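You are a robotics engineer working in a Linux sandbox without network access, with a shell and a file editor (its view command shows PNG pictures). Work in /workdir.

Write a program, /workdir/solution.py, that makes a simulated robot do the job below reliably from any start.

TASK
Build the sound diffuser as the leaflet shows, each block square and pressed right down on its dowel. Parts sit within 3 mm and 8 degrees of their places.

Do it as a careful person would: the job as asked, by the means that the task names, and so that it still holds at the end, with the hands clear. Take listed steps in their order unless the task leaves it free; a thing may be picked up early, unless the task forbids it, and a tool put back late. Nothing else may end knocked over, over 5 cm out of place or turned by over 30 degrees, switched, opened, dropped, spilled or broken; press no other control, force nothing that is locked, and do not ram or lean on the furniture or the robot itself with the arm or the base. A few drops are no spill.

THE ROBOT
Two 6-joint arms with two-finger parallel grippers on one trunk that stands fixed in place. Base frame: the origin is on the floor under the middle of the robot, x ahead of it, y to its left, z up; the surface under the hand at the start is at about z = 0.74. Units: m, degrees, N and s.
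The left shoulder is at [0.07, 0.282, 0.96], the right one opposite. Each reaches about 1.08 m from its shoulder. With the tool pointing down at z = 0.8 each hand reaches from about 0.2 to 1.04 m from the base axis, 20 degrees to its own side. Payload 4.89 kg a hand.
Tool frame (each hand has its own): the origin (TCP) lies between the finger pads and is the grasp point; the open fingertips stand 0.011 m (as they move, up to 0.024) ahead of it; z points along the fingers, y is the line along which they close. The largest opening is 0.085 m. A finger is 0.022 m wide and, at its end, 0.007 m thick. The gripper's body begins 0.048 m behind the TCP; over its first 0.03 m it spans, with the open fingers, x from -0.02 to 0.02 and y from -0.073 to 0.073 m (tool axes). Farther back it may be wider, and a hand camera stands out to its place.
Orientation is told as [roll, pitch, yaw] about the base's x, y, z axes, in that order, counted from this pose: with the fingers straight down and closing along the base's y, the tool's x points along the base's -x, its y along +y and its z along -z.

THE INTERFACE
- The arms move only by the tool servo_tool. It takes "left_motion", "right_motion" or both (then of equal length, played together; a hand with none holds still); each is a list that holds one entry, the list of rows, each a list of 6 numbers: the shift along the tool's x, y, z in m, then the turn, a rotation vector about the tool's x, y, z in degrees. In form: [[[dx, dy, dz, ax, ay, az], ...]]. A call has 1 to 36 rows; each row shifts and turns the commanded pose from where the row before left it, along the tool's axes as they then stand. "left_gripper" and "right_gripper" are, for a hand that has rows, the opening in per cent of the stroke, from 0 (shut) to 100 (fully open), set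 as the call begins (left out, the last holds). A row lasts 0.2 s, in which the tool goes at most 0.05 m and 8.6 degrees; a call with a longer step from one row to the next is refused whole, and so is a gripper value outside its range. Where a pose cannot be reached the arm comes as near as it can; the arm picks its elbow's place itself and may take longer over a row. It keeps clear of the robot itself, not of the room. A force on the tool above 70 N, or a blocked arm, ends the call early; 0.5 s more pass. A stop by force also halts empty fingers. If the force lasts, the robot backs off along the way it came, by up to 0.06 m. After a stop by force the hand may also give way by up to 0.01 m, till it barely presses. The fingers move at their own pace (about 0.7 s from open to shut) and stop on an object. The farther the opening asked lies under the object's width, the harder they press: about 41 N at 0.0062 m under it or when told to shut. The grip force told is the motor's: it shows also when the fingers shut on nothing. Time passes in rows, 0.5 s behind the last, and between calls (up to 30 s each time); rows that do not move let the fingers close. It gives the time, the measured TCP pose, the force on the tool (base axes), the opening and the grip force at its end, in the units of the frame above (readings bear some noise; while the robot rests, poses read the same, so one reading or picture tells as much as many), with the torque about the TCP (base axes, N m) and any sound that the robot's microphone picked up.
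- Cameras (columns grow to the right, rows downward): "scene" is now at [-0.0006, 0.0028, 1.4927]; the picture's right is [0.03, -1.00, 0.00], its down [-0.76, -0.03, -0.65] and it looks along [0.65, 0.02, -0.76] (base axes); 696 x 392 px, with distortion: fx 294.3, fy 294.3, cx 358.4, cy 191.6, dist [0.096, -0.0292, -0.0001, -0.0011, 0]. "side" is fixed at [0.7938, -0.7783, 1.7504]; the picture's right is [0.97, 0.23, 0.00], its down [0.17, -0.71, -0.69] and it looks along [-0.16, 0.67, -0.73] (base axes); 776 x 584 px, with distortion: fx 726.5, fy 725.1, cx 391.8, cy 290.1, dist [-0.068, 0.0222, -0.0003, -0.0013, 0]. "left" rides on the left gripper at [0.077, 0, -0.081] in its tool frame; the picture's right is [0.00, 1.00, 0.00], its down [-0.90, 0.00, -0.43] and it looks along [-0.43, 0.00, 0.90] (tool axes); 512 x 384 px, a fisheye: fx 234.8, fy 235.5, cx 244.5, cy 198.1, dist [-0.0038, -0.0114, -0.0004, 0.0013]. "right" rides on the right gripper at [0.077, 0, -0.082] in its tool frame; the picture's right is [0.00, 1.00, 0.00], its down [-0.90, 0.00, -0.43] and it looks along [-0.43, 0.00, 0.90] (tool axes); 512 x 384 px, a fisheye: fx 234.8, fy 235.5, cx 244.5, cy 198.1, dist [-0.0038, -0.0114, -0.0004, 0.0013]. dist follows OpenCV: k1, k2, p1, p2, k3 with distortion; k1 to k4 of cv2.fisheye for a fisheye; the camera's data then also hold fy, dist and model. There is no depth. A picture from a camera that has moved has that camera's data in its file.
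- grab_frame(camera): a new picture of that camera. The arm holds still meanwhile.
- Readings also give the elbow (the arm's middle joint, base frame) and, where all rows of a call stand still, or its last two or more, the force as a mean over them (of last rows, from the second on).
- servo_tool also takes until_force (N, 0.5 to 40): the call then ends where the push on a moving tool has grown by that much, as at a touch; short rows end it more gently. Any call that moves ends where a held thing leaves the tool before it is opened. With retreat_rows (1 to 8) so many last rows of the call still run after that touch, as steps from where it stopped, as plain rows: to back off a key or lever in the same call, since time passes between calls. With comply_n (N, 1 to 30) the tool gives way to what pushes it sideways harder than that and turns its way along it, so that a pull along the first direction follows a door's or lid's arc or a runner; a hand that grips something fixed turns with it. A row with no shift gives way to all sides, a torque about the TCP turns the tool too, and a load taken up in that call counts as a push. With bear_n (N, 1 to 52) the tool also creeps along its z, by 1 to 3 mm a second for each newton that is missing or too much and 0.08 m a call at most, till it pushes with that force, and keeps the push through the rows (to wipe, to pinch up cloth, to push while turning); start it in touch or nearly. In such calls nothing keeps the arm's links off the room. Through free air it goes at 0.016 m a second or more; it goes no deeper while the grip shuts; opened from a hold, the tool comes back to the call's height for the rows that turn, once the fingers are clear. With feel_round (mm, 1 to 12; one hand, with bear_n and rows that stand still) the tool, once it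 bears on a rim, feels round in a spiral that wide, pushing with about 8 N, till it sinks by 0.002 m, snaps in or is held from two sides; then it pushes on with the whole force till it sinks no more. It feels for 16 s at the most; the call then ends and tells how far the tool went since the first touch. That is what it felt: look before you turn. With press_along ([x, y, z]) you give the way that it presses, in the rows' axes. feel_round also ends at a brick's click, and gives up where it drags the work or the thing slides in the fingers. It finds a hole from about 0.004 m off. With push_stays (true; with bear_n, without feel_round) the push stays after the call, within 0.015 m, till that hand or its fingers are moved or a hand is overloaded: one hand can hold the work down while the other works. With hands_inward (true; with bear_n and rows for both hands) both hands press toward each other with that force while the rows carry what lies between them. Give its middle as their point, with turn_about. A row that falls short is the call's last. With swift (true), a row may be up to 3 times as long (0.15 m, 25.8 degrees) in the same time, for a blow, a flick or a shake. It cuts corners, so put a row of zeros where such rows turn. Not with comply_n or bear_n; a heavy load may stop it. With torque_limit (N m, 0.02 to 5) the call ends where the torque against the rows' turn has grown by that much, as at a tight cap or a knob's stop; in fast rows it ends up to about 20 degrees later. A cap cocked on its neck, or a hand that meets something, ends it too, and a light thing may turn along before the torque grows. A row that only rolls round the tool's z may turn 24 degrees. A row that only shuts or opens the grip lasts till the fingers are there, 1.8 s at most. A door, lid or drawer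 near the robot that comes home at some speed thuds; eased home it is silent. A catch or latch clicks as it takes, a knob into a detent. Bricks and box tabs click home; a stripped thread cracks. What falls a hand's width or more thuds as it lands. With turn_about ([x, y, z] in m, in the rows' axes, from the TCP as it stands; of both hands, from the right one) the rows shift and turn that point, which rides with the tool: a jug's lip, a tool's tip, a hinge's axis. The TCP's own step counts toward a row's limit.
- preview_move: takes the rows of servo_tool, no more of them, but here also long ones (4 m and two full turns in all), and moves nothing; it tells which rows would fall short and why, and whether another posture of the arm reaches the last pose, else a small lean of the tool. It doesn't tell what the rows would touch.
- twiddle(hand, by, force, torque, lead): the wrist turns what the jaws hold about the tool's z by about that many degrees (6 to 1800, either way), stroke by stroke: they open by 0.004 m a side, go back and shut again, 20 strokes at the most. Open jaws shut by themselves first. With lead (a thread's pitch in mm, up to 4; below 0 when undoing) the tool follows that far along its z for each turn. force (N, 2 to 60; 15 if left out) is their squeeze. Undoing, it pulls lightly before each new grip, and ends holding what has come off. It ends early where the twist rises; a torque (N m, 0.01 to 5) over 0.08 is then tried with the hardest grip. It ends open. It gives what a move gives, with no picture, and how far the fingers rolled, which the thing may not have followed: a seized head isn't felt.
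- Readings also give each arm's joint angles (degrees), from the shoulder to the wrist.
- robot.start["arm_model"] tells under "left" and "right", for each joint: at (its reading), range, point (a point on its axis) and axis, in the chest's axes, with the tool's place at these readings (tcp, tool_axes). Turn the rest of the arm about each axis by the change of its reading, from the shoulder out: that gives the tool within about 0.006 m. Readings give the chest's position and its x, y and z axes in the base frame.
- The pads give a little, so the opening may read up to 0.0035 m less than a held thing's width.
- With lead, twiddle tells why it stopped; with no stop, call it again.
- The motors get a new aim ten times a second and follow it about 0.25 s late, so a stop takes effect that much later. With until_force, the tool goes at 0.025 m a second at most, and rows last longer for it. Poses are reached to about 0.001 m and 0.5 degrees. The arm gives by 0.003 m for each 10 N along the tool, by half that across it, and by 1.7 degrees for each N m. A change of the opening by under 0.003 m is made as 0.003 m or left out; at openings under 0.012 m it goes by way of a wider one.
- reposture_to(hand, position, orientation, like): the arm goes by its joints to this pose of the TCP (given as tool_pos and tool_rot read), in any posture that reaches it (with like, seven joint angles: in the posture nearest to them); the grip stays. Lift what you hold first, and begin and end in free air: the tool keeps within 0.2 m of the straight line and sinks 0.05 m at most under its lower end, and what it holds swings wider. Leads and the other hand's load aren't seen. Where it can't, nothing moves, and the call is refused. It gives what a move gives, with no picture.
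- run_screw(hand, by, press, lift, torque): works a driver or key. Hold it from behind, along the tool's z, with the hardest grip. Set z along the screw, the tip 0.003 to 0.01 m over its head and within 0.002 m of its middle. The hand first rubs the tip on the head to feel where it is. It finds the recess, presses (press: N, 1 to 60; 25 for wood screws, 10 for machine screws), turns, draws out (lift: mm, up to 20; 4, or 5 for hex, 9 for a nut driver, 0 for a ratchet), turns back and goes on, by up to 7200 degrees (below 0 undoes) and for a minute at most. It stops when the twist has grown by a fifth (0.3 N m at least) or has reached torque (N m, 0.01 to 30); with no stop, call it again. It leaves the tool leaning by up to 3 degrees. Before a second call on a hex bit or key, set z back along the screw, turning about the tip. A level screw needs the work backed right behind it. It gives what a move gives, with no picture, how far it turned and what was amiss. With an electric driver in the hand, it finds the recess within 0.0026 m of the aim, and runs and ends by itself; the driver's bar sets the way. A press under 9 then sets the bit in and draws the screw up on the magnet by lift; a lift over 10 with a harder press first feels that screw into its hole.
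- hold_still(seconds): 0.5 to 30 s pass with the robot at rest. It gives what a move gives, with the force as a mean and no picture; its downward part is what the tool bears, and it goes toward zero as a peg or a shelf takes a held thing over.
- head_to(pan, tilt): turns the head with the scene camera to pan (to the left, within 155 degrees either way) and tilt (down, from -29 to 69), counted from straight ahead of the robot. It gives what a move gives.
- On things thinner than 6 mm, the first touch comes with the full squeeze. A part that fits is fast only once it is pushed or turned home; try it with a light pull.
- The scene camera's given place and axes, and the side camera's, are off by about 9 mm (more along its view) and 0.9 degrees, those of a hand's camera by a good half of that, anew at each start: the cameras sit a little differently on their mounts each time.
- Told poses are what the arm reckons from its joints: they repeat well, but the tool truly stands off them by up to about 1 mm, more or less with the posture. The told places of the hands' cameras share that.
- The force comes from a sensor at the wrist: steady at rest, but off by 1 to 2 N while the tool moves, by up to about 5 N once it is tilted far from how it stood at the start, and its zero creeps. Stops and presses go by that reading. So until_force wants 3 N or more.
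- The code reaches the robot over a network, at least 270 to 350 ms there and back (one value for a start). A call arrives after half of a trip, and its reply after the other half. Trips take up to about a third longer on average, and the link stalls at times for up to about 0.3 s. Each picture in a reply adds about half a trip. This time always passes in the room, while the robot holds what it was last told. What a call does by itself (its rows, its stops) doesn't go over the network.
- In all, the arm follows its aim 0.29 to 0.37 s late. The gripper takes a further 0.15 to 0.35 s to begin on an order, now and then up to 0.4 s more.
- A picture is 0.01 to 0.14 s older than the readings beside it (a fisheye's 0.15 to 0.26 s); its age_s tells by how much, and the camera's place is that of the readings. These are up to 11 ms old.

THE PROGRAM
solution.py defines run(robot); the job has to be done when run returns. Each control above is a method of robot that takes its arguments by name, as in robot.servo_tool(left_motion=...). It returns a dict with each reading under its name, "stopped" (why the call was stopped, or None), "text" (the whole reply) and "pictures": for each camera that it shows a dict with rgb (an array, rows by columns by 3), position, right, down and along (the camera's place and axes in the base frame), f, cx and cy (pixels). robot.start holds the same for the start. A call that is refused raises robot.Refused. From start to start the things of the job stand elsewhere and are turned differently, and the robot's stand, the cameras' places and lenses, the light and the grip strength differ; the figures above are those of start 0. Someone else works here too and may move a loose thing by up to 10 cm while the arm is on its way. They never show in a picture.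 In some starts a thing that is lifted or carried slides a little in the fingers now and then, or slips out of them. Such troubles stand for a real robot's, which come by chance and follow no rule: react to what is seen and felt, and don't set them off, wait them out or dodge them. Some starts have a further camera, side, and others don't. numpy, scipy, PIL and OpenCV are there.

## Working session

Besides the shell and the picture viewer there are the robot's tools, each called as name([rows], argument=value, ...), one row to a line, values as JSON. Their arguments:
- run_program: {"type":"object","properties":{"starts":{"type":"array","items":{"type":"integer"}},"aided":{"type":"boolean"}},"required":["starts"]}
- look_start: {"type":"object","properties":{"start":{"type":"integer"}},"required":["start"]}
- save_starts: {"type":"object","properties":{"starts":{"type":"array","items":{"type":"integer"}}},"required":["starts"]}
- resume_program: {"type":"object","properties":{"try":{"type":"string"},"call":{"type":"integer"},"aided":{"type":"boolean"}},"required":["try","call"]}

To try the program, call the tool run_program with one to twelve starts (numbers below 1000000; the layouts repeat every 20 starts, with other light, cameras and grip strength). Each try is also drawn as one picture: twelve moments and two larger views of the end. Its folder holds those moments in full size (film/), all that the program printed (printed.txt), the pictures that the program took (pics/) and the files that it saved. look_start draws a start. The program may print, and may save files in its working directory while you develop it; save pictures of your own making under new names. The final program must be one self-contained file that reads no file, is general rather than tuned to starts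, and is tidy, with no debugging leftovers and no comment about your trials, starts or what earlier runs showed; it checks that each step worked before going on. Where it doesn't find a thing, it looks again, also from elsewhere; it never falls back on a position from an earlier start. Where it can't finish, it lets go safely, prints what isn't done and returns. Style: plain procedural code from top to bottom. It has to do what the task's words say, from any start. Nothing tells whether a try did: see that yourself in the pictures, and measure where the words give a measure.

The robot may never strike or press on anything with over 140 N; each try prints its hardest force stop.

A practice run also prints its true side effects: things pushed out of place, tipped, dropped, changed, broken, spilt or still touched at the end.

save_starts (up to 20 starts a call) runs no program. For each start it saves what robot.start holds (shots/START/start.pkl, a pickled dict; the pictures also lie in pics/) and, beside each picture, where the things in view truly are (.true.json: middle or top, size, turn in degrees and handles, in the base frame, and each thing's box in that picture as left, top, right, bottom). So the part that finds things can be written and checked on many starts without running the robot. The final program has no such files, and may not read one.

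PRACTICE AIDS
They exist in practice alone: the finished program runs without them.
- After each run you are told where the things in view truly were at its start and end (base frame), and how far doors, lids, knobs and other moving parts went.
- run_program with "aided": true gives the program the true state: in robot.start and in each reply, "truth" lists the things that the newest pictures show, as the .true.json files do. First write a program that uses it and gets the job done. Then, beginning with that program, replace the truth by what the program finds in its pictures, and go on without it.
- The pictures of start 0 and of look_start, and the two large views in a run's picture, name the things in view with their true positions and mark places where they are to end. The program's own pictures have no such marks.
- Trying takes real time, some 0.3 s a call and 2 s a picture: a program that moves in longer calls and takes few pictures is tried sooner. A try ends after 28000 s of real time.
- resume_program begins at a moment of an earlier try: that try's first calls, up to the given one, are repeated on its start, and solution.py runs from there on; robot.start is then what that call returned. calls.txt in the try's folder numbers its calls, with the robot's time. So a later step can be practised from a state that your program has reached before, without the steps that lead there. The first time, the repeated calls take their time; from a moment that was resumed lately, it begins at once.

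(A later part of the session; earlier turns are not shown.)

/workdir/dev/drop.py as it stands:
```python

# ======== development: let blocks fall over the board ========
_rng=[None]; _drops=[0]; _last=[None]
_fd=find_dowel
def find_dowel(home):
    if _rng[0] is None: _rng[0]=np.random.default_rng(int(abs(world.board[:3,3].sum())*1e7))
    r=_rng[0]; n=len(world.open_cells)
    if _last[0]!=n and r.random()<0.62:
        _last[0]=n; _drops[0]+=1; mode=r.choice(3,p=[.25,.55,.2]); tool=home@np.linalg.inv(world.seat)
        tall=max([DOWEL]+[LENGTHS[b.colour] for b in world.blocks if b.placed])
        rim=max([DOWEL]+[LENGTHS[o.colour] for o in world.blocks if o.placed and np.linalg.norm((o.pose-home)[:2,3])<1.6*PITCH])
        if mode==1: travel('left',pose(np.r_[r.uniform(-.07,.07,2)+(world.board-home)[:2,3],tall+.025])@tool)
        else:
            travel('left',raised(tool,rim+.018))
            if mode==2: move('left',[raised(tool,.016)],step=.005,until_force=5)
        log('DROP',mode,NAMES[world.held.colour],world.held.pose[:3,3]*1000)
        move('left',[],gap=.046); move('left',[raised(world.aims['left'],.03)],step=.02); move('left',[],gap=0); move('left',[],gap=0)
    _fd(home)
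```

run_program(starts=[12,14,16,19], aided=true)

```text
start 12: the program ran to its end; ended at 3808 s after 1516 calls; force stops 0; side effects: none; picture: runs/011_start12/film.png
truly, at the start (base frame, m): yellow diffuser block middle [0.469, 0.199, 0.755], turned -90.0 degrees; yellow diffuser block middle [0.449, 0.074, 0.755], turned -163.0 degrees; yellow diffuser block middle [0.544, 0.438, 0.755], turned -17.0 degrees; orange diffuser block middle [0.614, 0.366, 0.767], turned -100.0 degrees; orange diffuser block middle [0.538, -0.104, 0.767], turned -96.0 degrees; orange diffuser block middle [0.738, 0.479, 0.759], turned 41.0 degrees; orange diffuser block middle [0.59, -0.232, 0.759], turned 124.0 degrees; teal diffuser block middle [0.814, 0.356, 0.78], turned -76.0 degrees; teal diffuser block middle [0.64, -0.156, 0.78], turned -72.0 degrees; teal diffuser block middle [0.607, 0.277, 0.759], turned -11.0 degrees; teal diffuser block middle [0.585, -0.002, 0.759], turned -71.0 degrees; grey diffuser block middle [0.76, 0.28, 0.792], turned -59.0 degrees; grey diffuser block middle [0.691, -0.023, 0.792], turned -83.0 degrees; grey diffuser block middle [0.681, 0.349, 0.792], turned -98.0 degrees; grey diffuser block middle [0.706, -0.088, 0.792], turned -81.0 degrees; diffuser leaflet middle [0.852, 0.021, 0.873], turned -87.0 degrees
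truly, at the end (base frame, m): yellow diffuser block middle [0.637, 0.08, 0.767], turned -90.0 degrees; yellow diffuser block middle [0.597, 0.2, 0.767], turned 179.0 degrees; yellow diffuser block middle [0.557, 0.16, 0.767], turned -90.0 degrees; orange diffuser block middle [0.677, 0.12, 0.78], turned -90.0 degrees; orange diffuser block middle [0.637, 0.16, 0.78], turned -90.0 degrees; orange diffuser block middle [0.597, 0.08, 0.78], turned 90.0 degrees; orange diffuser block middle [0.557, 0.2, 0.78], turned 90.0 degrees; teal diffuser block middle [0.677, 0.2, 0.793], turned -91.0 degrees; teal diffuser block middle [0.637, 0.12, 0.792], turned 0.0 degrees; teal diffuser block middle [0.597, 0.16, 0.792], turned 89.0 degrees; teal diffuser block middle [0.557, 0.08, 0.792], turned 180.0 degrees; grey diffuser block middle [0.637, 0.2, 0.805], turned -90.0 degrees; grey diffuser block middle [0.677, 0.16, 0.805], turned -91.0 degrees; grey diffuser block middle [0.557, 0.12, 0.805], turned 0.0 degrees; grey diffuser block middle [0.677, 0.08, 0.805], turned -90.0 degrees; preamp valve middle [0.565, -0.442, 0.775], turned -90.0 degrees
Looking again: a block slipped out of the fingers.
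Looking again: a block slipped out of the fingers.
Looking again: a block slipped out of the fingers.
Looking again: a block slipped out of the fingers.
Looking again: a block slipped out of the fingers.
Looking again: a block slipped out of the fingers.
Looking again: a block slipped out of the fingers.
Looking again: a block slipped out of the fingers.
Looking again: a block slipped out of the fingers.
Looking again: the arm fell short.
Looking again: the fingers met something on the way down.
Looking again: the fingers met something on the way down.
Looking again: the fingers met something on the way down.
Looking again: the fingers met something on the way down.
Looking again: the fingers met something on the way down.
Looking again: the fingers met something on the way down.
Looking again: the fingers met something on the way down.
Looking again: the fingers met something on the way down.
Looking again: the fingers met something on the way down.
Looking again: the fingers met something on the way down.
Looking again: a block slipped out of the fingers.
Looking again: a block slipped out of the fingers.
Looking again: a block slipped out of the fingers.
All fifteen blocks are pressed home.
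calls 1516 pics 438 real 3716

start 14: the program ran to its end; ended at 2842 s after 1240 calls; force stops 0; side effects: none; picture: runs/011_start14/film.png
truly, at the start (base frame, m): yellow diffuser block middle [0.491, 0.112, 0.755], turned -84.0 degrees; yellow diffuser block middle [0.571, -0.072, 0.755], turned 108.0 degrees; yellow diffuser block middle [0.533, 0.352, 0.755], turned -77.0 degrees; orange diffuser block middle [0.646, 0.329, 0.759], turned 15.0 degrees; orange diffuser block middle [0.625, -0.144, 0.767], turned -72.0 degrees; orange diffuser block middle [0.577, 0.431, 0.759], turned 171.0 degrees; orange diffuser block middle [0.625, -0.256, 0.767], turned -98.0 degrees; teal diffuser block middle [0.836, 0.338, 0.78], turned -89.0 degrees; teal diffuser block middle [0.72, -0.249, 0.78], turned -97.0 degrees; teal diffuser block middle [0.671, 0.262, 0.78], turned -102.0 degrees; teal diffuser block middle [0.634, -0.061, 0.78], turned -88.0 degrees; grey diffuser block middle [0.759, 0.202, 0.792], turned -81.0 degrees; grey diffuser block middle [0.728, -0.024, 0.792], turned -109.0 degrees; grey diffuser block middle [0.742, 0.293, 0.792], turned -81.0 degrees; grey diffuser block middle [0.711, -0.12, 0.792], turned -89.0 degrees; preamp valve middle [0.615, -0.492, 0.775], turned -90.0 degrees
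truly, at the end (base frame, m): yellow diffuser block middle [0.687, 0.03, 0.767], turned -90.0 degrees; yellow diffuser block middle [0.647, 0.15, 0.767], turned 89.0 degrees; yellow diffuser block middle [0.607, 0.11, 0.767], turned 0.0 degrees; orange diffuser block middle [0.647, 0.03, 0.78], turned 90.0 degrees; orange diffuser block middle [0.727, 0.07, 0.78], turned -91.0 degrees; orange diffuser block middle [0.687, 0.11, 0.78], turned 90.0 degrees; orange diffuser block middle [0.607, 0.15, 0.78], turned 90.0 degrees; teal diffuser block middle [0.687, 0.07, 0.792], turned -90.0 degrees; teal diffuser block middle [0.607, 0.03, 0.792], turned -90.0 degrees; teal diffuser block middle [0.727, 0.15, 0.792], turned -90.0 degrees; teal diffuser block middle [0.647, 0.11, 0.792], turned 180.0 degrees; grey diffuser block middle [0.727, 0.03, 0.805], turned -90.0 degrees; grey diffuser block middle [0.788, 0.096, 0.759], turned 4.0 degrees; grey diffuser block middle [0.727, 0.11, 0.805], turned -90.0 degrees; grey diffuser block middle [0.687, 0.15, 0.804], turned -90.0 degrees; preamp valve middle [0.615, -0.492, 0.775], turned -90.0 degrees
Looking again: a block slipped out of the fingers.
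Looking again: a block slipped out of the fingers.
Looking again: a block slipped out of the fingers.
Looking again: a block slipped out of the fingers.
Looking again: a block slipped out of the fingers.
Looking again: a block slipped out of the fingers.
Looking again: a block slipped out of the fingers.
Looking again: a block slipped out of the fingers.
Looking again: a block slipped out of the fingers.
Looking again: a block slipped out of the fingers.
Looking again: no block can be taken.
Looking again: no block can be taken.
Looking again: no block can be taken.
Looking again: no block can be taken.
Looking again: no block can be taken.
Looking again: no block can be taken.
Looking again: no block can be taken.
Looking again: no block can be taken.
Looking again: no block can be taken.
Looking again: no block can be taken.
Looking again: no block can be taken.
Looking again: no block can be taken.
Looking again: no block can be taken.
Looking again: no block can be taken.
Looking again: no block can be taken.
Looking again: no block can be taken.
Not done: the grey block in row 4, column 3.
calls 1240 pics 356 real 2767

start 16: the program ran to its end; ended at 2260 s after 981 calls; force stops 0; side effects: none; picture: runs/011_start16/film.png
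truly, at the start (base frame, m): yellow diffuser block middle [0.568, 0.265, 0.755], turned -106.0 degrees; yellow diffuser block middle [0.561, -0.027, 0.755], turned -90.0 degrees; yellow diffuser block middle [0.576, 0.335, 0.755], turned -105.0 degrees; orange diffuser block middle [0.691, 0.308, 0.767], turned -77.0 degrees; orange diffuser block middle [0.596, -0.159, 0.767], turned -106.0 degrees; orange diffuser block middle [0.782, 0.42, 0.767], turned -97.0 degrees; orange diffuser block middle [0.604, -0.226, 0.767], turned -99.0 degrees; teal diffuser block middle [0.868, 0.381, 0.759], turned 116.0 degrees; teal diffuser block middle [0.779, -0.258, 0.78], turned -57.0 degrees; teal diffuser block middle [0.708, 0.242, 0.78], turned -75.0 degrees; teal diffuser block middle [0.642, -0.062, 0.78], turned -106.0 degrees; grey diffuser block middle [0.796, 0.249, 0.792], turned -89.0 degrees; grey diffuser block middle [0.789, -0.05, 0.792], turned -79.0 degrees; grey diffuser block middle [0.785, 0.319, 0.792], turned -94.0 degrees; grey diffuser block middle [0.827, -0.126, 0.792], turned -78.0 degrees; preamp valve middle [0.665, -0.492, 0.775], turned -90.0 degrees
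truly, at the end (base frame, m): yellow diffuser block middle [0.737, 0.03, 0.767], turned -90.0 degrees; yellow diffuser block middle [0.697, 0.15, 0.767], turned -89.0 degrees; yellow diffuser block middle [0.657, 0.11, 0.767], turned 180.0 degrees; orange diffuser block middle [0.737, 0.11, 0.78], turned 0.0 degrees; orange diffuser block middle [0.777, 0.07, 0.779], turned -90.0 degrees; orange diffuser block middle [0.697, 0.03, 0.779], turned 0.0 degrees; orange diffuser block middle [0.657, 0.15, 0.779], turned 89.0 degrees; teal diffuser block middle [0.737, 0.07, 0.792], turned 90.0 degrees; teal diffuser block middle [0.697, 0.11, 0.792], turned -90.0 degrees; teal diffuser block middle [0.777, 0.15, 0.792], turned 89.0 degrees; teal diffuser block middle [0.657, 0.03, 0.792], turned 180.0 degrees; grey diffuser block middle [0.777, 0.11, 0.805], turned -90.0 degrees; grey diffuser block middle [0.737, 0.15, 0.804], turned 0.0 degrees; grey diffuser block middle [0.777, 0.03, 0.804], turned -90.0 degrees; grey diffuser block middle [0.657, 0.07, 0.805], turned 0.0 degrees; preamp valve middle [0.665, -0.492, 0.775], turned -90.0 degrees
Looking again: a block slipped out of the fingers.
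Looking again: a block slipped out of the fingers.
Looking again: a block slipped out of the fingers.
Looking again: a block slipped out of the fingers.
Looking again: a block slipped out of the fingers.
Looking again: a block slipped out of the fingers.
Looking again: a block slipped out of the fingers.
Looking again: a block slipped out of the fingers.
Looking again: a block slipped out of the fingers.
Looking again: a block slipped out of the fingers.
All fifteen blocks are pressed home.
calls 981 pics 234 real 2201

start 19: the program ran to its end; ended at 2893 s after 1193 calls; force stops 0; side effects: none; picture: runs/011_start19/film.png
truly, at the start (base frame, m): yellow diffuser block middle [0.448, 0.302, 0.755], turned -101.0 degrees; yellow diffuser block middle [0.474, 0.039, 0.755], turned 159.0 degrees; yellow diffuser block middle [0.447, 0.43, 0.755], turned -118.0 degrees; orange diffuser block middle [0.616, 0.448, 0.767], turned -121.0 degrees; orange diffuser block middle [0.577, -0.026, 0.767], turned -112.0 degrees; orange diffuser block middle [0.618, 0.537, 0.759], turned 43.0 degrees; orange diffuser block middle [0.581, -0.088, 0.767], turned -96.0 degrees; teal diffuser block middle [0.757, 0.493, 0.78], turned -83.0 degrees; teal diffuser block middle [0.748, -0.088, 0.759], turned -154.0 degrees; teal diffuser block middle [0.598, 0.347, 0.78], turned -82.0 degrees; teal diffuser block middle [0.485, 0.126, 0.78], turned -76.0 degrees; grey diffuser block middle [0.68, 0.346, 0.792], turned -118.0 degrees; grey diffuser block middle [0.691, 0.055, 0.759], turned -24.0 degrees; grey diffuser block middle [0.72, 0.423, 0.792], turned -115.0 degrees; grey diffuser block middle [0.668, -0.029, 0.792], turned -103.0 degrees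; diffuser leaflet middle [0.867, 0.178, 0.873], turned -92.0 degrees
truly, at the end (base frame, m): yellow diffuser block middle [0.597, 0.25, 0.767], turned -90.0 degrees; yellow diffuser block middle [0.637, 0.13, 0.767], turned 90.0 degrees; yellow diffuser block middle [0.557, 0.21, 0.767], turned 0.0 degrees; orange diffuser block middle [0.557, 0.25, 0.78], turned -90.0 degrees; orange diffuser block middle [0.637, 0.21, 0.78], turned 90.0 degrees; orange diffuser block middle [0.597, 0.13, 0.78], turned 90.0 degrees; orange diffuser block middle [0.677, 0.17, 0.78], turned -1.0 degrees; teal diffuser block middle [0.677, 0.251, 0.792], turned -90.0 degrees; teal diffuser block middle [0.597, 0.21, 0.792], turned 90.0 degrees; teal diffuser block middle [0.557, 0.13, 0.792], turned -90.0 degrees; teal diffuser block middle [0.637, 0.17, 0.792], turned 90.0 degrees; grey diffuser block middle [0.678, 0.21, 0.805], turned -90.0 degrees; grey diffuser block middle [0.557, 0.17, 0.805], turned 0.0 degrees; grey diffuser block middle [0.677, 0.13, 0.805], turned 0.0 degrees; grey diffuser block middle [0.637, 0.25, 0.805], turned -90.0 degrees; preamp valve middle [0.565, -0.392, 0.775], turned -90.0 degrees
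Looking again: a block slipped out of the fingers.
Looking again: a block slipped out of the fingers.
Looking again: a block slipped out of the fingers.
Looking again: a block slipped out of the fingers.
Looking again: a block slipped out of the fingers.
Looking again: a block slipped out of the fingers.
Looking again: a block slipped out of the fingers.
Looking again: a block slipped out of the fingers.
Looking again: a block slipped out of the fingers.
Looking again: a block slipped out of the fingers.
Looking again: a block slipped out of the fingers.
Looking again: a block slipped out of the fingers.
Looking again: a block slipped out of the fingers.
All fifteen blocks are pressed home.
calls 1193 pics 300 real 2778
```

```bash
cd /workdir; ls; cat build.sh; wc -l src/*; cat src/a_head.py
```

```text
__pycache__
build.sh
dev
pics
runs
shots
solution.py
src
start0
#!/bin/bash
cd /workdir; cat src/a_head.py src/b_see.py src/c_move.py src/d_job.py > solution.py
[ "$1" = final ] || cat dev/hooks.py >> solution.py
[ "$1" = drop ] && cat dev/drop.py >> solution.py
python -m py_compile solution.py; wc -l solution.py
  195 src/a_head.py
  556 src/b_see.py
  316 src/c_move.py
  412 src/d_job.py
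 1479 total
"""Build the sound diffuser: fifteen blocks pressed onto the dowels of the board.

The hand cameras are calibrated on the board's printed grid, then the table is surveyed.
The blocks go on in the leaflet's order, shortest first. One that lies down, or that the
left hand can't take from straight above, is first stood up on the free table in front.
Poses are 4 x 4 matrices in the base frame; a block's z runs from its hole to its top.
"""
from contextlib import suppress
from dataclasses import dataclass, field
from itertools import product
from types import SimpleNamespace

import cv2
import numpy as np
from scipy.ndimage import gaussian_filter, gaussian_filter1d, map_coordinates
from scipy.optimize import least_squares
from scipy.spatial.transform import Rotation

# The kit.
YELLOW, ORANGE, TEAL, GREY, BARE, HIDDEN = range(6)
NAMES = ("yellow", "orange", "teal", "grey")
LENGTHS = (0.030, 0.055, 0.080, 0.105)
HALF = 0.019
PITCH = 0.040
BOARD_THICKNESS = 0.012
DOWEL = 0.012
LEAFLET_WIDTH = 0.420
LEAFLET_DEPTH = 0.193
LEAFLET_TOP = np.array([0.135, 0.0, 0.265])
# The leaflet's view from above, with the board's black strip below the last row.
PLAN = ((TEAL, GREY, ORANGE, GREY),
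        (GREY, ORANGE, TEAL, YELLOW),
        (YELLOW, TEAL, None, ORANGE),
        (ORANGE, YELLOW, GREY, TEAL))

# The robot.
SIDES = {"left": 1, "right": -1}
TABLE_HEIGHT = 0.74
STROKE = 0.085
RELEASE = 0.049
TIP = 0.023
REACH = 0.79
UP = np.array([0.0, 0.0, 1.0])
DOWN = np.diag([-1.0, 1.0, -1.0])
CAMERA_PLACE = np.array([0.077, 0.0, -0.0815])
CAMERA_AXES = np.array([[0, 1, 0], [-0.9026, 0, -0.4305], [-0.4305, 0, 0.9026]]).T
# Where to try for a dowel, in mm from where it was seen.
FEELS = ((0, 0), (1.5, 0), (-1.5, 0), (0, 1.5), (0, -1.5), (3, 0), (-3, 0), (0, 3), (0, -3),
         (2.2, 2.2), (-2.2, -2.2), (2.2, -2.2), (-2.2, 2.2))

world = SimpleNamespace()


@dataclass(eq=False)
class Block:
    colour: int
    pose: np.ndarray
    mark: float = 0.0
    placed: bool = False
    staged: bool = False
    spots: tuple = field(default_factory=lambda: ([], []))


class Setback(Exception):
    """A step didn't work; the table has to be looked over before going on."""


# ---------------------------------------------------------------- geometry

def turn(vector):
    return Rotation.from_rotvec(vector).as_matrix()


def euler(roll=0.0, pitch=0.0, yaw=0.0):
    return Rotation.from_euler("xyz", [roll, pitch, yaw], degrees=True).as_matrix()


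def pose(place=(0, 0, 0), axes=np.eye(3)):
    result = np.eye(4)
    result[:3, :3], result[:3, 3] = axes, place
    return result


def nudged(frame, change):
    """The frame shifted and turned by six numbers in its own axes."""
    return frame @ pose(change[:3], turn(change[3:6]))


def raised(frame, height):
    return pose(UP * height) @ frame


def to_base(frame, points):
    return np.asarray(points) @ frame[:3, :3].T + frame[:3, 3]


def to_local(frame, points):
    return (np.asarray(points) - frame[:3, 3]) @ frame[:3, :3]


def apart(first, second):
    """The distance and the angle in degrees between two poses."""
    change = np.linalg.inv(first) @ second
    return np.linalg.norm(change[:3, 3]), np.degrees(Rotation.from_matrix(change[:3, :3]).magnitude())


def unit(vectors):
    return vectors / (np.linalg.norm(vectors, axis=-1, keepdims=True) + 1e-12)


def lattice(*axes):
    return np.stack(np.meshgrid(*axes, indexing="ij"), -1).squeeze()


def colour_of(cell):
    return PLAN[cell[0]][cell[1]]


def cell_middle(cell):
    row, column = cell
    return (1.5 - row) * PITCH, (1.5 - column) * PITCH, 0


def half_size(block):
    return np.array([HALF, HALF, LENGTHS[block.colour] / 2])


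def body_points(block, counts, margin=0.0):
    """A lattice that fills the block, in its own frame."""
    return lattice(*[np.linspace(-1, 1, count) for count in counts]).reshape(-1, 3) * (half_size(block) + margin)


def top_of(block):
    return block.pose[2, 3] + abs(block.pose[2, :3]) @ half_size(block)


def is_upright(block):
    return abs(block.pose[2, 2]) > 0.995


def rests_on_table(block):
    foot = 2 * block.pose[2, 3] - top_of(block)
    return abs(block.pose[2, :3]).max() > 0.995 and foot < world.board[2, 3] - BOARD_THICKNESS + 0.005


def loose_blocks():
    return [block for block in world.blocks if not block.placed]


def box_planes(frame, half):
    normals = np.vstack([frame[:3, :3].T, -frame[:3, :3].T])
    return np.c_[normals, -normals @ frame[:3, 3] - np.r_[half, half]]


def leaflet_planes():
    """The leaflet and its prop as a wedge; its frame lies in the middle of its front foot."""
    planes = np.array([[*unit(np.cross(LEAFLET_TOP, [0, 1, 0])), 0], [1, 0, 0, -LEAFLET_DEPTH],
                       [0, 1, 0, -LEAFLET_WIDTH / 2], [0, -1, 0, -LEAFLET_WIDTH / 2],
                       [0, 0, 1, -LEAFLET_TOP[2]], [0, 0, -1, 0]])
    return planes @ np.linalg.inv(world.leaflet)


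def distances(points, solids):
    """From each point to each solid, which is given by its six planes."""
    beyond = (points @ solids[..., :3].reshape(-1, 3).T).reshape(len(points), -1, 6) + solids[..., 3]
    return np.sqrt((np.maximum(beyond, 0) ** 2).sum(-1)) + np.minimum(beyond.max(-1), 0)


def screened(eye, points, solids):
    """Whether one of the solids stands between the eye and each point."""
    start = solids[..., :3] @ eye + solids[..., 3]
    slope = np.einsum("skc,nc->nsk", solids[..., :3], points - eye) + 1e-12
    crossing = -start / slope
    enter = np.where(slope < 0, crossing, 0).max(-1)
    leave = np.where(slope > 0, crossing, 1).min(-1)
    return (enter < leave).any(-1)


def hand_spheres(gap):
    """The gripper as spheres (x, y, z, radius) in its tool frame."""
    tip = 0.0245 - 0.0135 * (gap / STROKE) ** 2.6
    spheres = [(0, 0, z, 0.04) for z in np.arange(-0.105, -0.22, -0.028)]
    for side in (-1, 1):
        for back, out, radius in ((0.004, 0.004, 0.004), (0.011, 0.004, 0.0045), (0.019, 0.006, 0.006),
                                  (0.029, 0.009, 0.008), (0.040, 0.014, 0.011), (0.052, 0.021, 0.012)):
            for x in (-1, 0, 1):
                spheres.append((x * max(0.0115 - radius, 0.004), side * (gap / 2 + out), tip - back, radius))
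        knuckle, crank = np.array([gap / 2 + 0.021, tip - 0.052]), np.array([0.054 + gap / 25, -0.066 - gap / 5.5])
        for out, z in (crank, (knuckle + crank) / 2):
            spheres.append((0, side * out, z, 0.013))
        for x in (-0.008, 0.008):
            spheres += [(x, side * (gap / 2 + 0.006), tip - 0.058, 0.012), (x, side * 0.034, -0.078, 0.014),
                        (2 * x, side * 0.014, -0.068, 0.020)]
    return np.array(spheres)
```

```bash
cd /workdir; cat src/d_job.py
```

```text
# ---------------------------------------------------------------- choosing grips

def hover_over(block, tool):
    return raised(tool, top_of(block) + 0.055 - tool[2, 3])


def grips(block, pitches, rolls=(0,)):
    """Ways to take a block by two of its long faces, as (cost, tool pose)."""
    centre, axis = block.pose[:3, 3], block.pose[:3, 2]
    end = LENGTHS[block.colour] / 2 - HALF
    spots = [(0, 0)] + [(sign * end, 6) for sign in (-1, 1) if end > 0]
    if is_upright(block):
        spots = [(np.sign(axis[2]) * end, 0)]
    for face, sign, pitch, roll, (along, cost), depth in product((0, 1), (1, -1), pitches, rolls, spots, (0.008, 0)):
        closing = sign * block.pose[:3, face]
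        if abs(closing[2]) < 0.75:
            pointing = turn(closing * np.radians(pitch)) @ unit(closing * closing[2] - UP)
            axes = np.array([np.cross(closing, pointing), closing, pointing]).T @ euler(roll=roll)
            tool = pose(centre + along * axis + (depth - TIP) * axes[:, 2], axes)
            yield cost + pitch ** 2 / 50 + 3 * abs(roll) + 60 * abs(closing[2]) + 10 * (depth == 0), tool


def seated(block, tool):
    """The block's pose in the tool frame once the fingers have squared it up and centred it."""
    seat = np.linalg.inv(tool) @ block.pose
    face = seat[:3, np.argmax(abs(seat[1, :3]))]
    swing = np.cross(face * np.sign(face[1]), [0, 1, 0])
    return pose(seat[:3, 3] * [1, 0, 1], turn(unit(swing) * np.arcsin(np.linalg.norm(swing))) @ seat[:3, :3])


def opening_for(hand, block, tool, spare):
    """The widest opening with which the hand can come straight down on the block, or None."""
    hover = hover_over(block, tool)
    if not (in_reach(hand, tool) and in_reach(hand, hover)) or clearance(hand, tool, 2 * HALF, ground()) < 0.0025:
        return None
    solids, itself = obstacles([block]), box_planes(block.pose, half_size(block))[None]
    palm = lattice(np.linspace(-0.02, 0.02, 5), [0], [-0.026, -0.04]).reshape(-1, 3)
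    if distances(to_base(tool, palm), itself).min() < 0.002:
        return None
    for gap in (0.060, 0.050):
        if clearance(hand, tool, gap, itself) > 0.0015 and all(
                clearance(hand, at, gap, solids) > spare for at in [tool] + between(hand, tool, hover, 0.015)):
            return gap
    return None


def effort(hand, tool):
    """A grip's cost, which is higher where it has been tried before without filling a cell."""
    return abs(posture(hand, tool)[2]) * 4 + 25 * (hand == "right") + 60 * repeats(tool, world.tried_grips, 0.01, 8)


def plan_direct(blocks, spare):
    """A grip from straight above, with the left hand, on one of the blocks that stands on its hole."""
    options = []
    for block, yaw in product(blocks, (0, 90, 180, 270)):
        if block.pose[2, 2] > 0.995:
            tool = block.pose @ pose(UP * (LENGTHS[block.colour] / 2 - 0.019 + TIP), euler(yaw=yaw) @ DOWN)
            options.append((effort("left", tool) - 50 * block.staged, block, tool))
    for _, block, tool in sorted(options, key=lambda option: option[0]):
        gap = opening_for("left", block, tool, spare)
        if gap:
            return block, tool, gap
    return None


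def free_spots(block):
    """Places on the table in front of the board, the best first.

    A block whose turn it is goes where the left hand can lean either way over it; others keep out of there.
    """
    spots, solids = table_points((-0.3, -0.19), (-0.35, 0.36), 0.05).reshape(-1, 3), obstacles([block])
    rooms, *beside = (distances(spots + offset, solids).min(1)
                      for offset in ((0, 0, 0.02), (0, 0.09, 0.07), (0, -0.09, 0.07), (0, 0.16, 0.11), (0, -0.16, 0.11)))
    ranges = np.linalg.norm((spots - shoulder("left"))[:, :2], axis=1)
    costs = 0.5 * np.maximum(abs(ranges - 0.575), 0.03) - np.minimum(np.min(beside, axis=0), 0.07)
    if block.colour != colour_of(world.open_cells[0]):
        costs = -0.5 * abs(ranges - 0.575)
    costs += 0.05 * abs(spots[:, 1]) - np.minimum(rooms, 0.11) + 0.03 * (to_local(world.board, spots)[:, 0] < -0.275)
    costs += [0.02 * sum(np.linalg.norm((spot - used)[:2]) < 0.03 for used in world.tried_spots) for spot in spots]
    return [spots[i] for i in np.argsort(costs) if rooms[i] > 0.05 and 0.42 < ranges[i] < 0.76][:12]


def plan_rest(hand, block, seat, aim):
    """A tool pose that sets the block down in a free place: on its "foot", on its "side" or on its "head"."""
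    if aim == "side":
        turns = [euler(yaw=yaw) @ euler(pitch=90) @ euler(yaw=spin) for yaw, spin in product((90, -90), range(0, 360, 90))]
    else:
        turns = [euler(180 * (aim == "head"), 0, yaw) for yaw in range(0, 360, 90)]
    height = HALF if aim == "side" else LENGTHS[block.colour] / 2
    solids = obstacles([block])
    for spot in free_spots(block):
        tools = [pose(spot + UP * height, world.board[:3, :3] @ axes) @ np.linalg.inv(seat) for axes in turns]
        tools = [tool for tool in tools if abs(tool[2, 1]) < 0.2 and tool[2, 2] < (-0.5 if aim == "side" else -0.75)]
        for tool in sorted(tools, key=lambda tool: effort(hand, tool) - 30 * tool[2, 2] ** 2 + 40 * abs(tool[0, 2])
                           + 5 * abs(hole_side(block)) * (tool @ seat)[1, 2]):
            back = raised(tool, 0.06)
            if (in_reach(hand, tool) and in_reach(hand, back) and clearance(hand, tool, 2 * HALF, ground()) > 0.0015
                    and min(clearance(hand, at, 0.06, solids, (block, seat)) for at in (tool, back)) > 0.015):
                return tool
    return None


def plan_shift(blocks, spare):
    """A grip that brings one of the blocks to the free table, a step nearer to standing on its hole."""
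    options = []
    for block in blocks:
        rise = block.pose[2, 2]
        slight = range(-48, 49, 12)
        if block.staged and abs(rise) < 0.1:
            aims = [("foot", (-55, 55), -100), ("side", slight, 100)]
        elif rise < -0.7:
            aims = [("side", (-36, 36), 0), ("head", slight, 100)]
        else:
            aims = [("foot" if rise > 0.7 else "side", slight, 0)]
        for (aim, pitches, bonus), hand in product(aims, ["left"] if block.staged else SIDES):
            options += [(cost + bonus + effort(hand, tool), hand, block, tool, aim)
                        for cost, tool in grips(block, pitches, (0,) if block.staged else (0, -10, 10, -20, 20))]
    for _, hand, block, tool, aim in sorted(options, key=lambda option: option[0]):
        gap = opening_for(hand, block, tool, spare)
        if gap and plan_rest(hand, block, seated(block, tool), aim) is not None:
            return hand, block, tool, gap, aim
    return None


# ---------------------------------------------------------------- handling

def pick(hand, block, tool, gap):
    """Looks at the block once more, then takes and lifts it. Gives up where the look calls for another grip."""
    grip = np.linalg.inv(block.pose) @ tool
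    travel(hand, hover_over(block, tool), gap)
    view = look(hand)
    check_scene(view)
    if fit_edges(block, [view], np.eye(3), (0.003, 0.003, 0.0003, 0.002, 0.002, 0.1), (7, 4, 2, 1.5)) < 0.5:
        raise Setback(f"one of the {NAMES[block.colour]} blocks doesn't look as it should")
    weigh_hole(block, [view])
    tool = block.pose @ grip
    if turn_to_hole(block):
        return False
    world.tried_grips.append(tool)
    if not opening_for(hand, block, tool, 0.0005):
        return False
    above = top_of(block) + TIP + 0.008 - tool[2, 3]
    tool = line_up(hand, tool, [above + 0.01, above], UP * TIP)
    if move(hand, [tool], step=0.005, until_force=5):
        raise Setback("the fingers met something on the way down")
    move(hand, [], gap=0)
    if not -0.004 < finger_gap(hand) - 2 * HALF < 0.010:
        raise Setback("the fingers didn't close on the block's faces")
    world.held, world.holder, world.seat = block, hand, seated(block, tool_pose(hand))
    move_freely(hand, [hover_over(block, tool)], step=0.02)
    if abs(finger_gap(hand) - 2 * HALF) > 0.004:
        raise Setback("a block sits askew in the fingers")
    return True


def turn_to_hole(block):
    """Turns a block's frame end for end where the hole has been seen at its head."""
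    if hole_side(block) >= 0:
        return False
    block.pose, block.spots = block.pose @ pose(axes=euler(roll=180)), block.spots[::-1]
    return True


def find_hole(block):
    """Looks straight at the ends of a block that lies on the free table till the hole has been seen."""
    for end in (1, -1):
        outward = end * block.pose[:3, 2]
        yaw = np.degrees(np.arctan2(-outward[1], -outward[0]))
        tool = viewpoint("left", block.pose[:3, 3] + outward * half_size(block)[2], 0.19, (0, -25, yaw))
        if tool is not None and not hole_side(block):
            travel("left", tool, STROKE)
            view = look("left")
            check_scene(view)
            fit_edges(block, [view], np.eye(3), RESTING, (7, 4, 2, 1.5))
            weigh_hole(block, [view])
    turn_to_hole(block)


def check_hold(hand):
    """Measures how the block sits in the fingers, where it may have slid. Tells whether that came out clearly."""
    view = look(hand)
    clear = measure_hold(view) > 1.3
    if clear:
        world.seat = np.linalg.inv(view.tool) @ world.held.pose
    world.held.pose = view.tool @ world.seat
    return clear


def let_go(hand, gap, height):
    world.held = None
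    move(hand, [], gap=gap)
    move_freely(hand, [raised(world.aims[hand], height)], step=0.02)


def set_down(hand, aim):
    """Sets the held block down on the free table in front of the board."""
    block = world.held
    tool = plan_rest(hand, block, world.seat, aim)
    if tool is None:
        raise Setback("no place to set a block down")
    rest = tool @ world.seat
    travel(hand, raised(tool, 0.035))
    check_hold(hand)
    level = rest @ np.linalg.inv(world.seat)
    if clearance(hand, level, 2 * HALF, ground()) > 0 and in_reach(hand, level):
        tool = level
    move_freely(hand, [raised(tool, 0.014)], step=0.02)
    world.tried_spots.append(rest[:3, 3])
    if not move(hand, [raised(tool, -0.02)], step=0.0025, until_force=4):
        raise Setback("the table wasn't felt")
    if abs(block.pose[2, 3] - rest[2, 3]) > 0.004:
        check_hold(hand)
    if abs(block.pose[2, 3] - rest[2, 3]) > 0.008:
        raise Setback("a block met something on the way down")
    block.pose, block.staged = pose(np.r_[block.pose[:2, 3], rest[2, 3]], rest[:3, :3]), True
    let_go(hand, 0.06, hover_over(block, tool)[2, 3] - tool[2, 3])


def cell_pose(cell):
    """Where the block of that cell is to end."""
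    return world.board @ pose(cell_middle(cell) + UP * LENGTHS[colour_of(cell)] / 2)


def plan_insert(block, seat, cell, solids):
    """The block's pose on its cell that leaves the hand the most room among the solids, and that room."""
    options = [(-1, -1, cell_pose(cell))]
    for yaw in (0, 90, 180, 270):
        home = cell_pose(cell) @ pose(axes=euler(yaw=yaw))
        tool = home @ np.linalg.inv(seat)
        if in_reach("left", tool) and tool[0, 0] < 0.5:
            room = min(clearance("left", raised(tool, height), RELEASE, solids) for height in np.arange(0, 0.09, 0.01))
            options.append((min(room, 0.004) - 0.001 * tool[0, 0], room, home))
    _, room, home = max(options, key=lambda option: option[0])
    return home, room


def in_the_way(block, seat, cell):
    """A loose block that has to go before the hand has room over the cell, or None."""
    if plan_insert(block, seat, cell, obstacles([block]))[1] > 0.003:
        return None
    home, _ = plan_insert(block, seat, cell, obstacles(loose_blocks()))
    tools = [raised(home @ np.linalg.inv(seat), height) for height in np.arange(0, 0.09, 0.01)]
    for other in loose_blocks():
        solid = box_planes(other.pose, half_size(other))[None]
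        if other is not block and min(clearance("left", tool, RELEASE, solid) for tool in tools) <= 0.003:
            return other
    return None


def find_dowel(home):
    """Lowers the held block till its hole has taken the dowel, trying a little to each side where it bumps."""
    block = world.held
    rims = [DOWEL] + [LENGTHS[other.colour] for other in world.blocks
                      if other.placed and np.linalg.norm((other.pose - home)[:2, 3]) < 1.6 * PITCH]
    travel("left", raised(home @ np.linalg.inv(world.seat), max(rims) + 0.018))
    heights = [max(rims) + 0.009, max(rims) + 0.004]
    if not check_hold("left"):
        raise Setback("it can't be seen how a block sits in the fingers")
    shift, feels = np.zeros(2), list(FEELS)
    for _ in range(len(FEELS) + 4):
        tool = pose(np.r_[shift, 0] / 1000) @ home @ np.linalg.inv(world.seat)
        tool = line_up("left", tool, heights, to_base(world.seat, -UP * half_size(block)[2]))
        slow = {rim + offset for rim in rims for offset in (0.003, 0.001, -0.001, -0.003, -0.005)}
        way = [raised(tool, height) for height in sorted(slow, reverse=True) if height < heights[-1]]
        unloaded = np.array(world.reading["left_force"][:2])
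        move("left", way + [raised(tool, -0.003)], step=0.005, until_force=9)
        push = world.reading["left_force"][:2] - unloaded
        if (block.pose - home)[2, 3] > DOWEL - 0.0035:
            check_hold("left")
        height = (block.pose - home)[2, 3]
        if height < DOWEL - 0.0035:
            return
        heights = [height + 0.005, height + 0.003]
        move_freely("left", [raised(world.aims["left"], 0.006)])
        if np.linalg.norm(push) > 1.3 and np.linalg.norm(shift + 1.2 * unit(push)) < 4:
            shift = shift + 1.2 * unit(push)
        elif feels:
            shift = np.array(feels.pop(0))
    move_freely("left", [raised(world.aims["left"], max(rims) + 0.018 - (block.pose - home)[2, 3])], step=0.01)
    raise Setback("a block didn't go onto its dowel")


def insert(cell):
    """Puts the held block onto the cell's dowel and presses it home."""
    block, world.sounds = world.held, ""
    home, _ = plan_insert(block, world.seat, cell, obstacles([block]))
    find_dowel(home)
    move("left", [raised(world.aims["left"], -0.033)], step=0.0015, until_force=24)
    snapped = "snap" in world.sounds and (block.pose - home)[2, 3] < 0.002
    block.pose = home
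    let_go("left", RELEASE, 0.045)
    if not snapped:
        press_home(block, cell)
    fill(block, cell)


def press_home(block, cell):
    """Presses on a block's top with shut fingers till the top is at its right height."""
    tool = pose(to_base(cell_pose(cell), UP * (half_size(block)[2] + 0.024)), world.board[:3, :3] @ DOWN)
    travel("left", raised(tool, 0.04), 0)
    for force in (32, 40):
        aim = line_up("left", tool, [0.025, 0.015], UP * TIP)
        touched = move("left", [raised(aim, -0.045)], step=0.002, until_force=force)
        height = tool_pose("left")[2, 3] - tool[2, 3]
        move_freely("left", [raised(aim, 0.035)], step=0.02)
        if touched and abs(height) < 0.003:
            return
    raise Setback("a block didn't go home")


def fill(block, cell):
    block.pose, block.placed = cell_pose(cell), True
    world.open_cells.remove(cell)
    forget_tries()
    world.setbacks = 0


def forget_tries():
    world.tried_grips, world.tried_spots, world.missed = [], [], {hand: [] for hand in SIDES}


def advance(cell):
    """Takes the next step toward filling the cell."""
    blocks = [block for block in loose_blocks() if block.colour == colour_of(cell)]
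    for block in blocks:
        if block.staged and not is_upright(block) and not hole_side(block):
            find_hole(block)
        turn_to_hole(block)
        offset = to_local(cell_pose(cell), block.pose[:3, 3])
        if block.pose[2, 2] > 0.995 and np.linalg.norm(offset[:2]) < 0.003 and offset[2] < 0.008:
            press_home(block, cell)
            fill(block, cell)
            return
    strays = [block for block in loose_blocks() if not rests_on_table(block)]
    if strays and shift_one([strays]):
        return
    for spare in (0.008, 0.003):
        plan = plan_direct(blocks, spare)
        if plan:
            block, tool, gap = plan
            other = in_the_way(block, seated(block, tool), cell)
            if not (other and shift_one([[other]])) and pick("left", block, tool, gap):
                insert(cell)
            return
    if not blocks:
        raise Setback("no block of the next colour is in sight")
    neighbours = sorted((other for other in loose_blocks() if other not in blocks and not other.staged),
                        key=lambda other: min(apart(other.pose, block.pose)[0] for block in blocks))
    if not shift_one([blocks] + [[other] for other in neighbours[:3]]):
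        forget_tries()
        raise Setback("no block can be taken")


def shift_one(choices):
    """Brings a block to the free table, from the first of the groups in which one can be taken."""
    for blocks, spare in product(choices, (0.008, 0.003, 0.001)):
        plan = plan_shift(blocks, spare)
        if plan:
            hand, block, tool, gap, aim = plan
            if pick(hand, block, tool, gap):
                set_down(hand, aim)
            return True
    return False


def free_hands():
    """Sets down whatever is held and lifts the hands off the work."""
    for _ in range(2):
        if world.held is not None:
            with suppress(Setback, world.robot.Refused):
                set_down(world.holder, "foot" if world.held.pose[2, 2] > 0.7 else "side")
    if world.held is not None:
        with suppress(Setback, world.robot.Refused):
            move(world.holder, [raised(world.aims[world.holder], -0.3)], step=0.004, until_force=4)
        world.held = None
    for hand in SIDES:
        lift = world.board[2, 3] + 0.19 - tool_pose(hand)[2, 3]
        if lift > 0:
            with suppress(world.robot.Refused):
                if finger_gap(hand) > 0.004:
                    move(hand, [], gap=min(max(RELEASE, finger_gap(hand)), STROKE))
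                move(hand, [raised(world.aims[hand], lift)], step=0.02)


def run(robot):
    cells = [cell for colour in range(4) for cell in product(range(4), range(4)) if colour_of(cell) == colour]
    vars(world).update(robot=robot, reading=robot.start, sounds="", held=None, blocks=[], tints={}, open_cells=cells,
                       mounts={hand: np.zeros(6) for hand in SIDES}, walls=np.array([0.7, 0.7]),
                       board=pose(UP * TABLE_HEIGHT), setbacks=0)
    forget_tries()
    world.aims = {hand: tool_pose(hand) for hand in SIDES}
    oriented = surveyed = False
    while world.open_cells and world.setbacks < 16 and len(world.tried_grips) < 40:
        try:
            if not surveyed:
                views = survey() if oriented else get_bearings()
                oriented = True
                take_stock(views)
                surveyed = True
            advance(world.open_cells[0])
        except (Setback, robot.Refused) as setback:
            print(f"Looking again: {setback}.")
            world.setbacks, surveyed = world.setbacks + 1, False
            free_hands()
    for hand in SIDES if oriented else ():
        with suppress(Setback, robot.Refused):
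            park(hand)
    for row, column in world.open_cells:
        print(f"Not done: the {NAMES[PLAN[row][column]]} block in row {row + 1}, column {column + 1}.")
    if not world.open_cells:
        print("All fifteen blocks are pressed home.")
```

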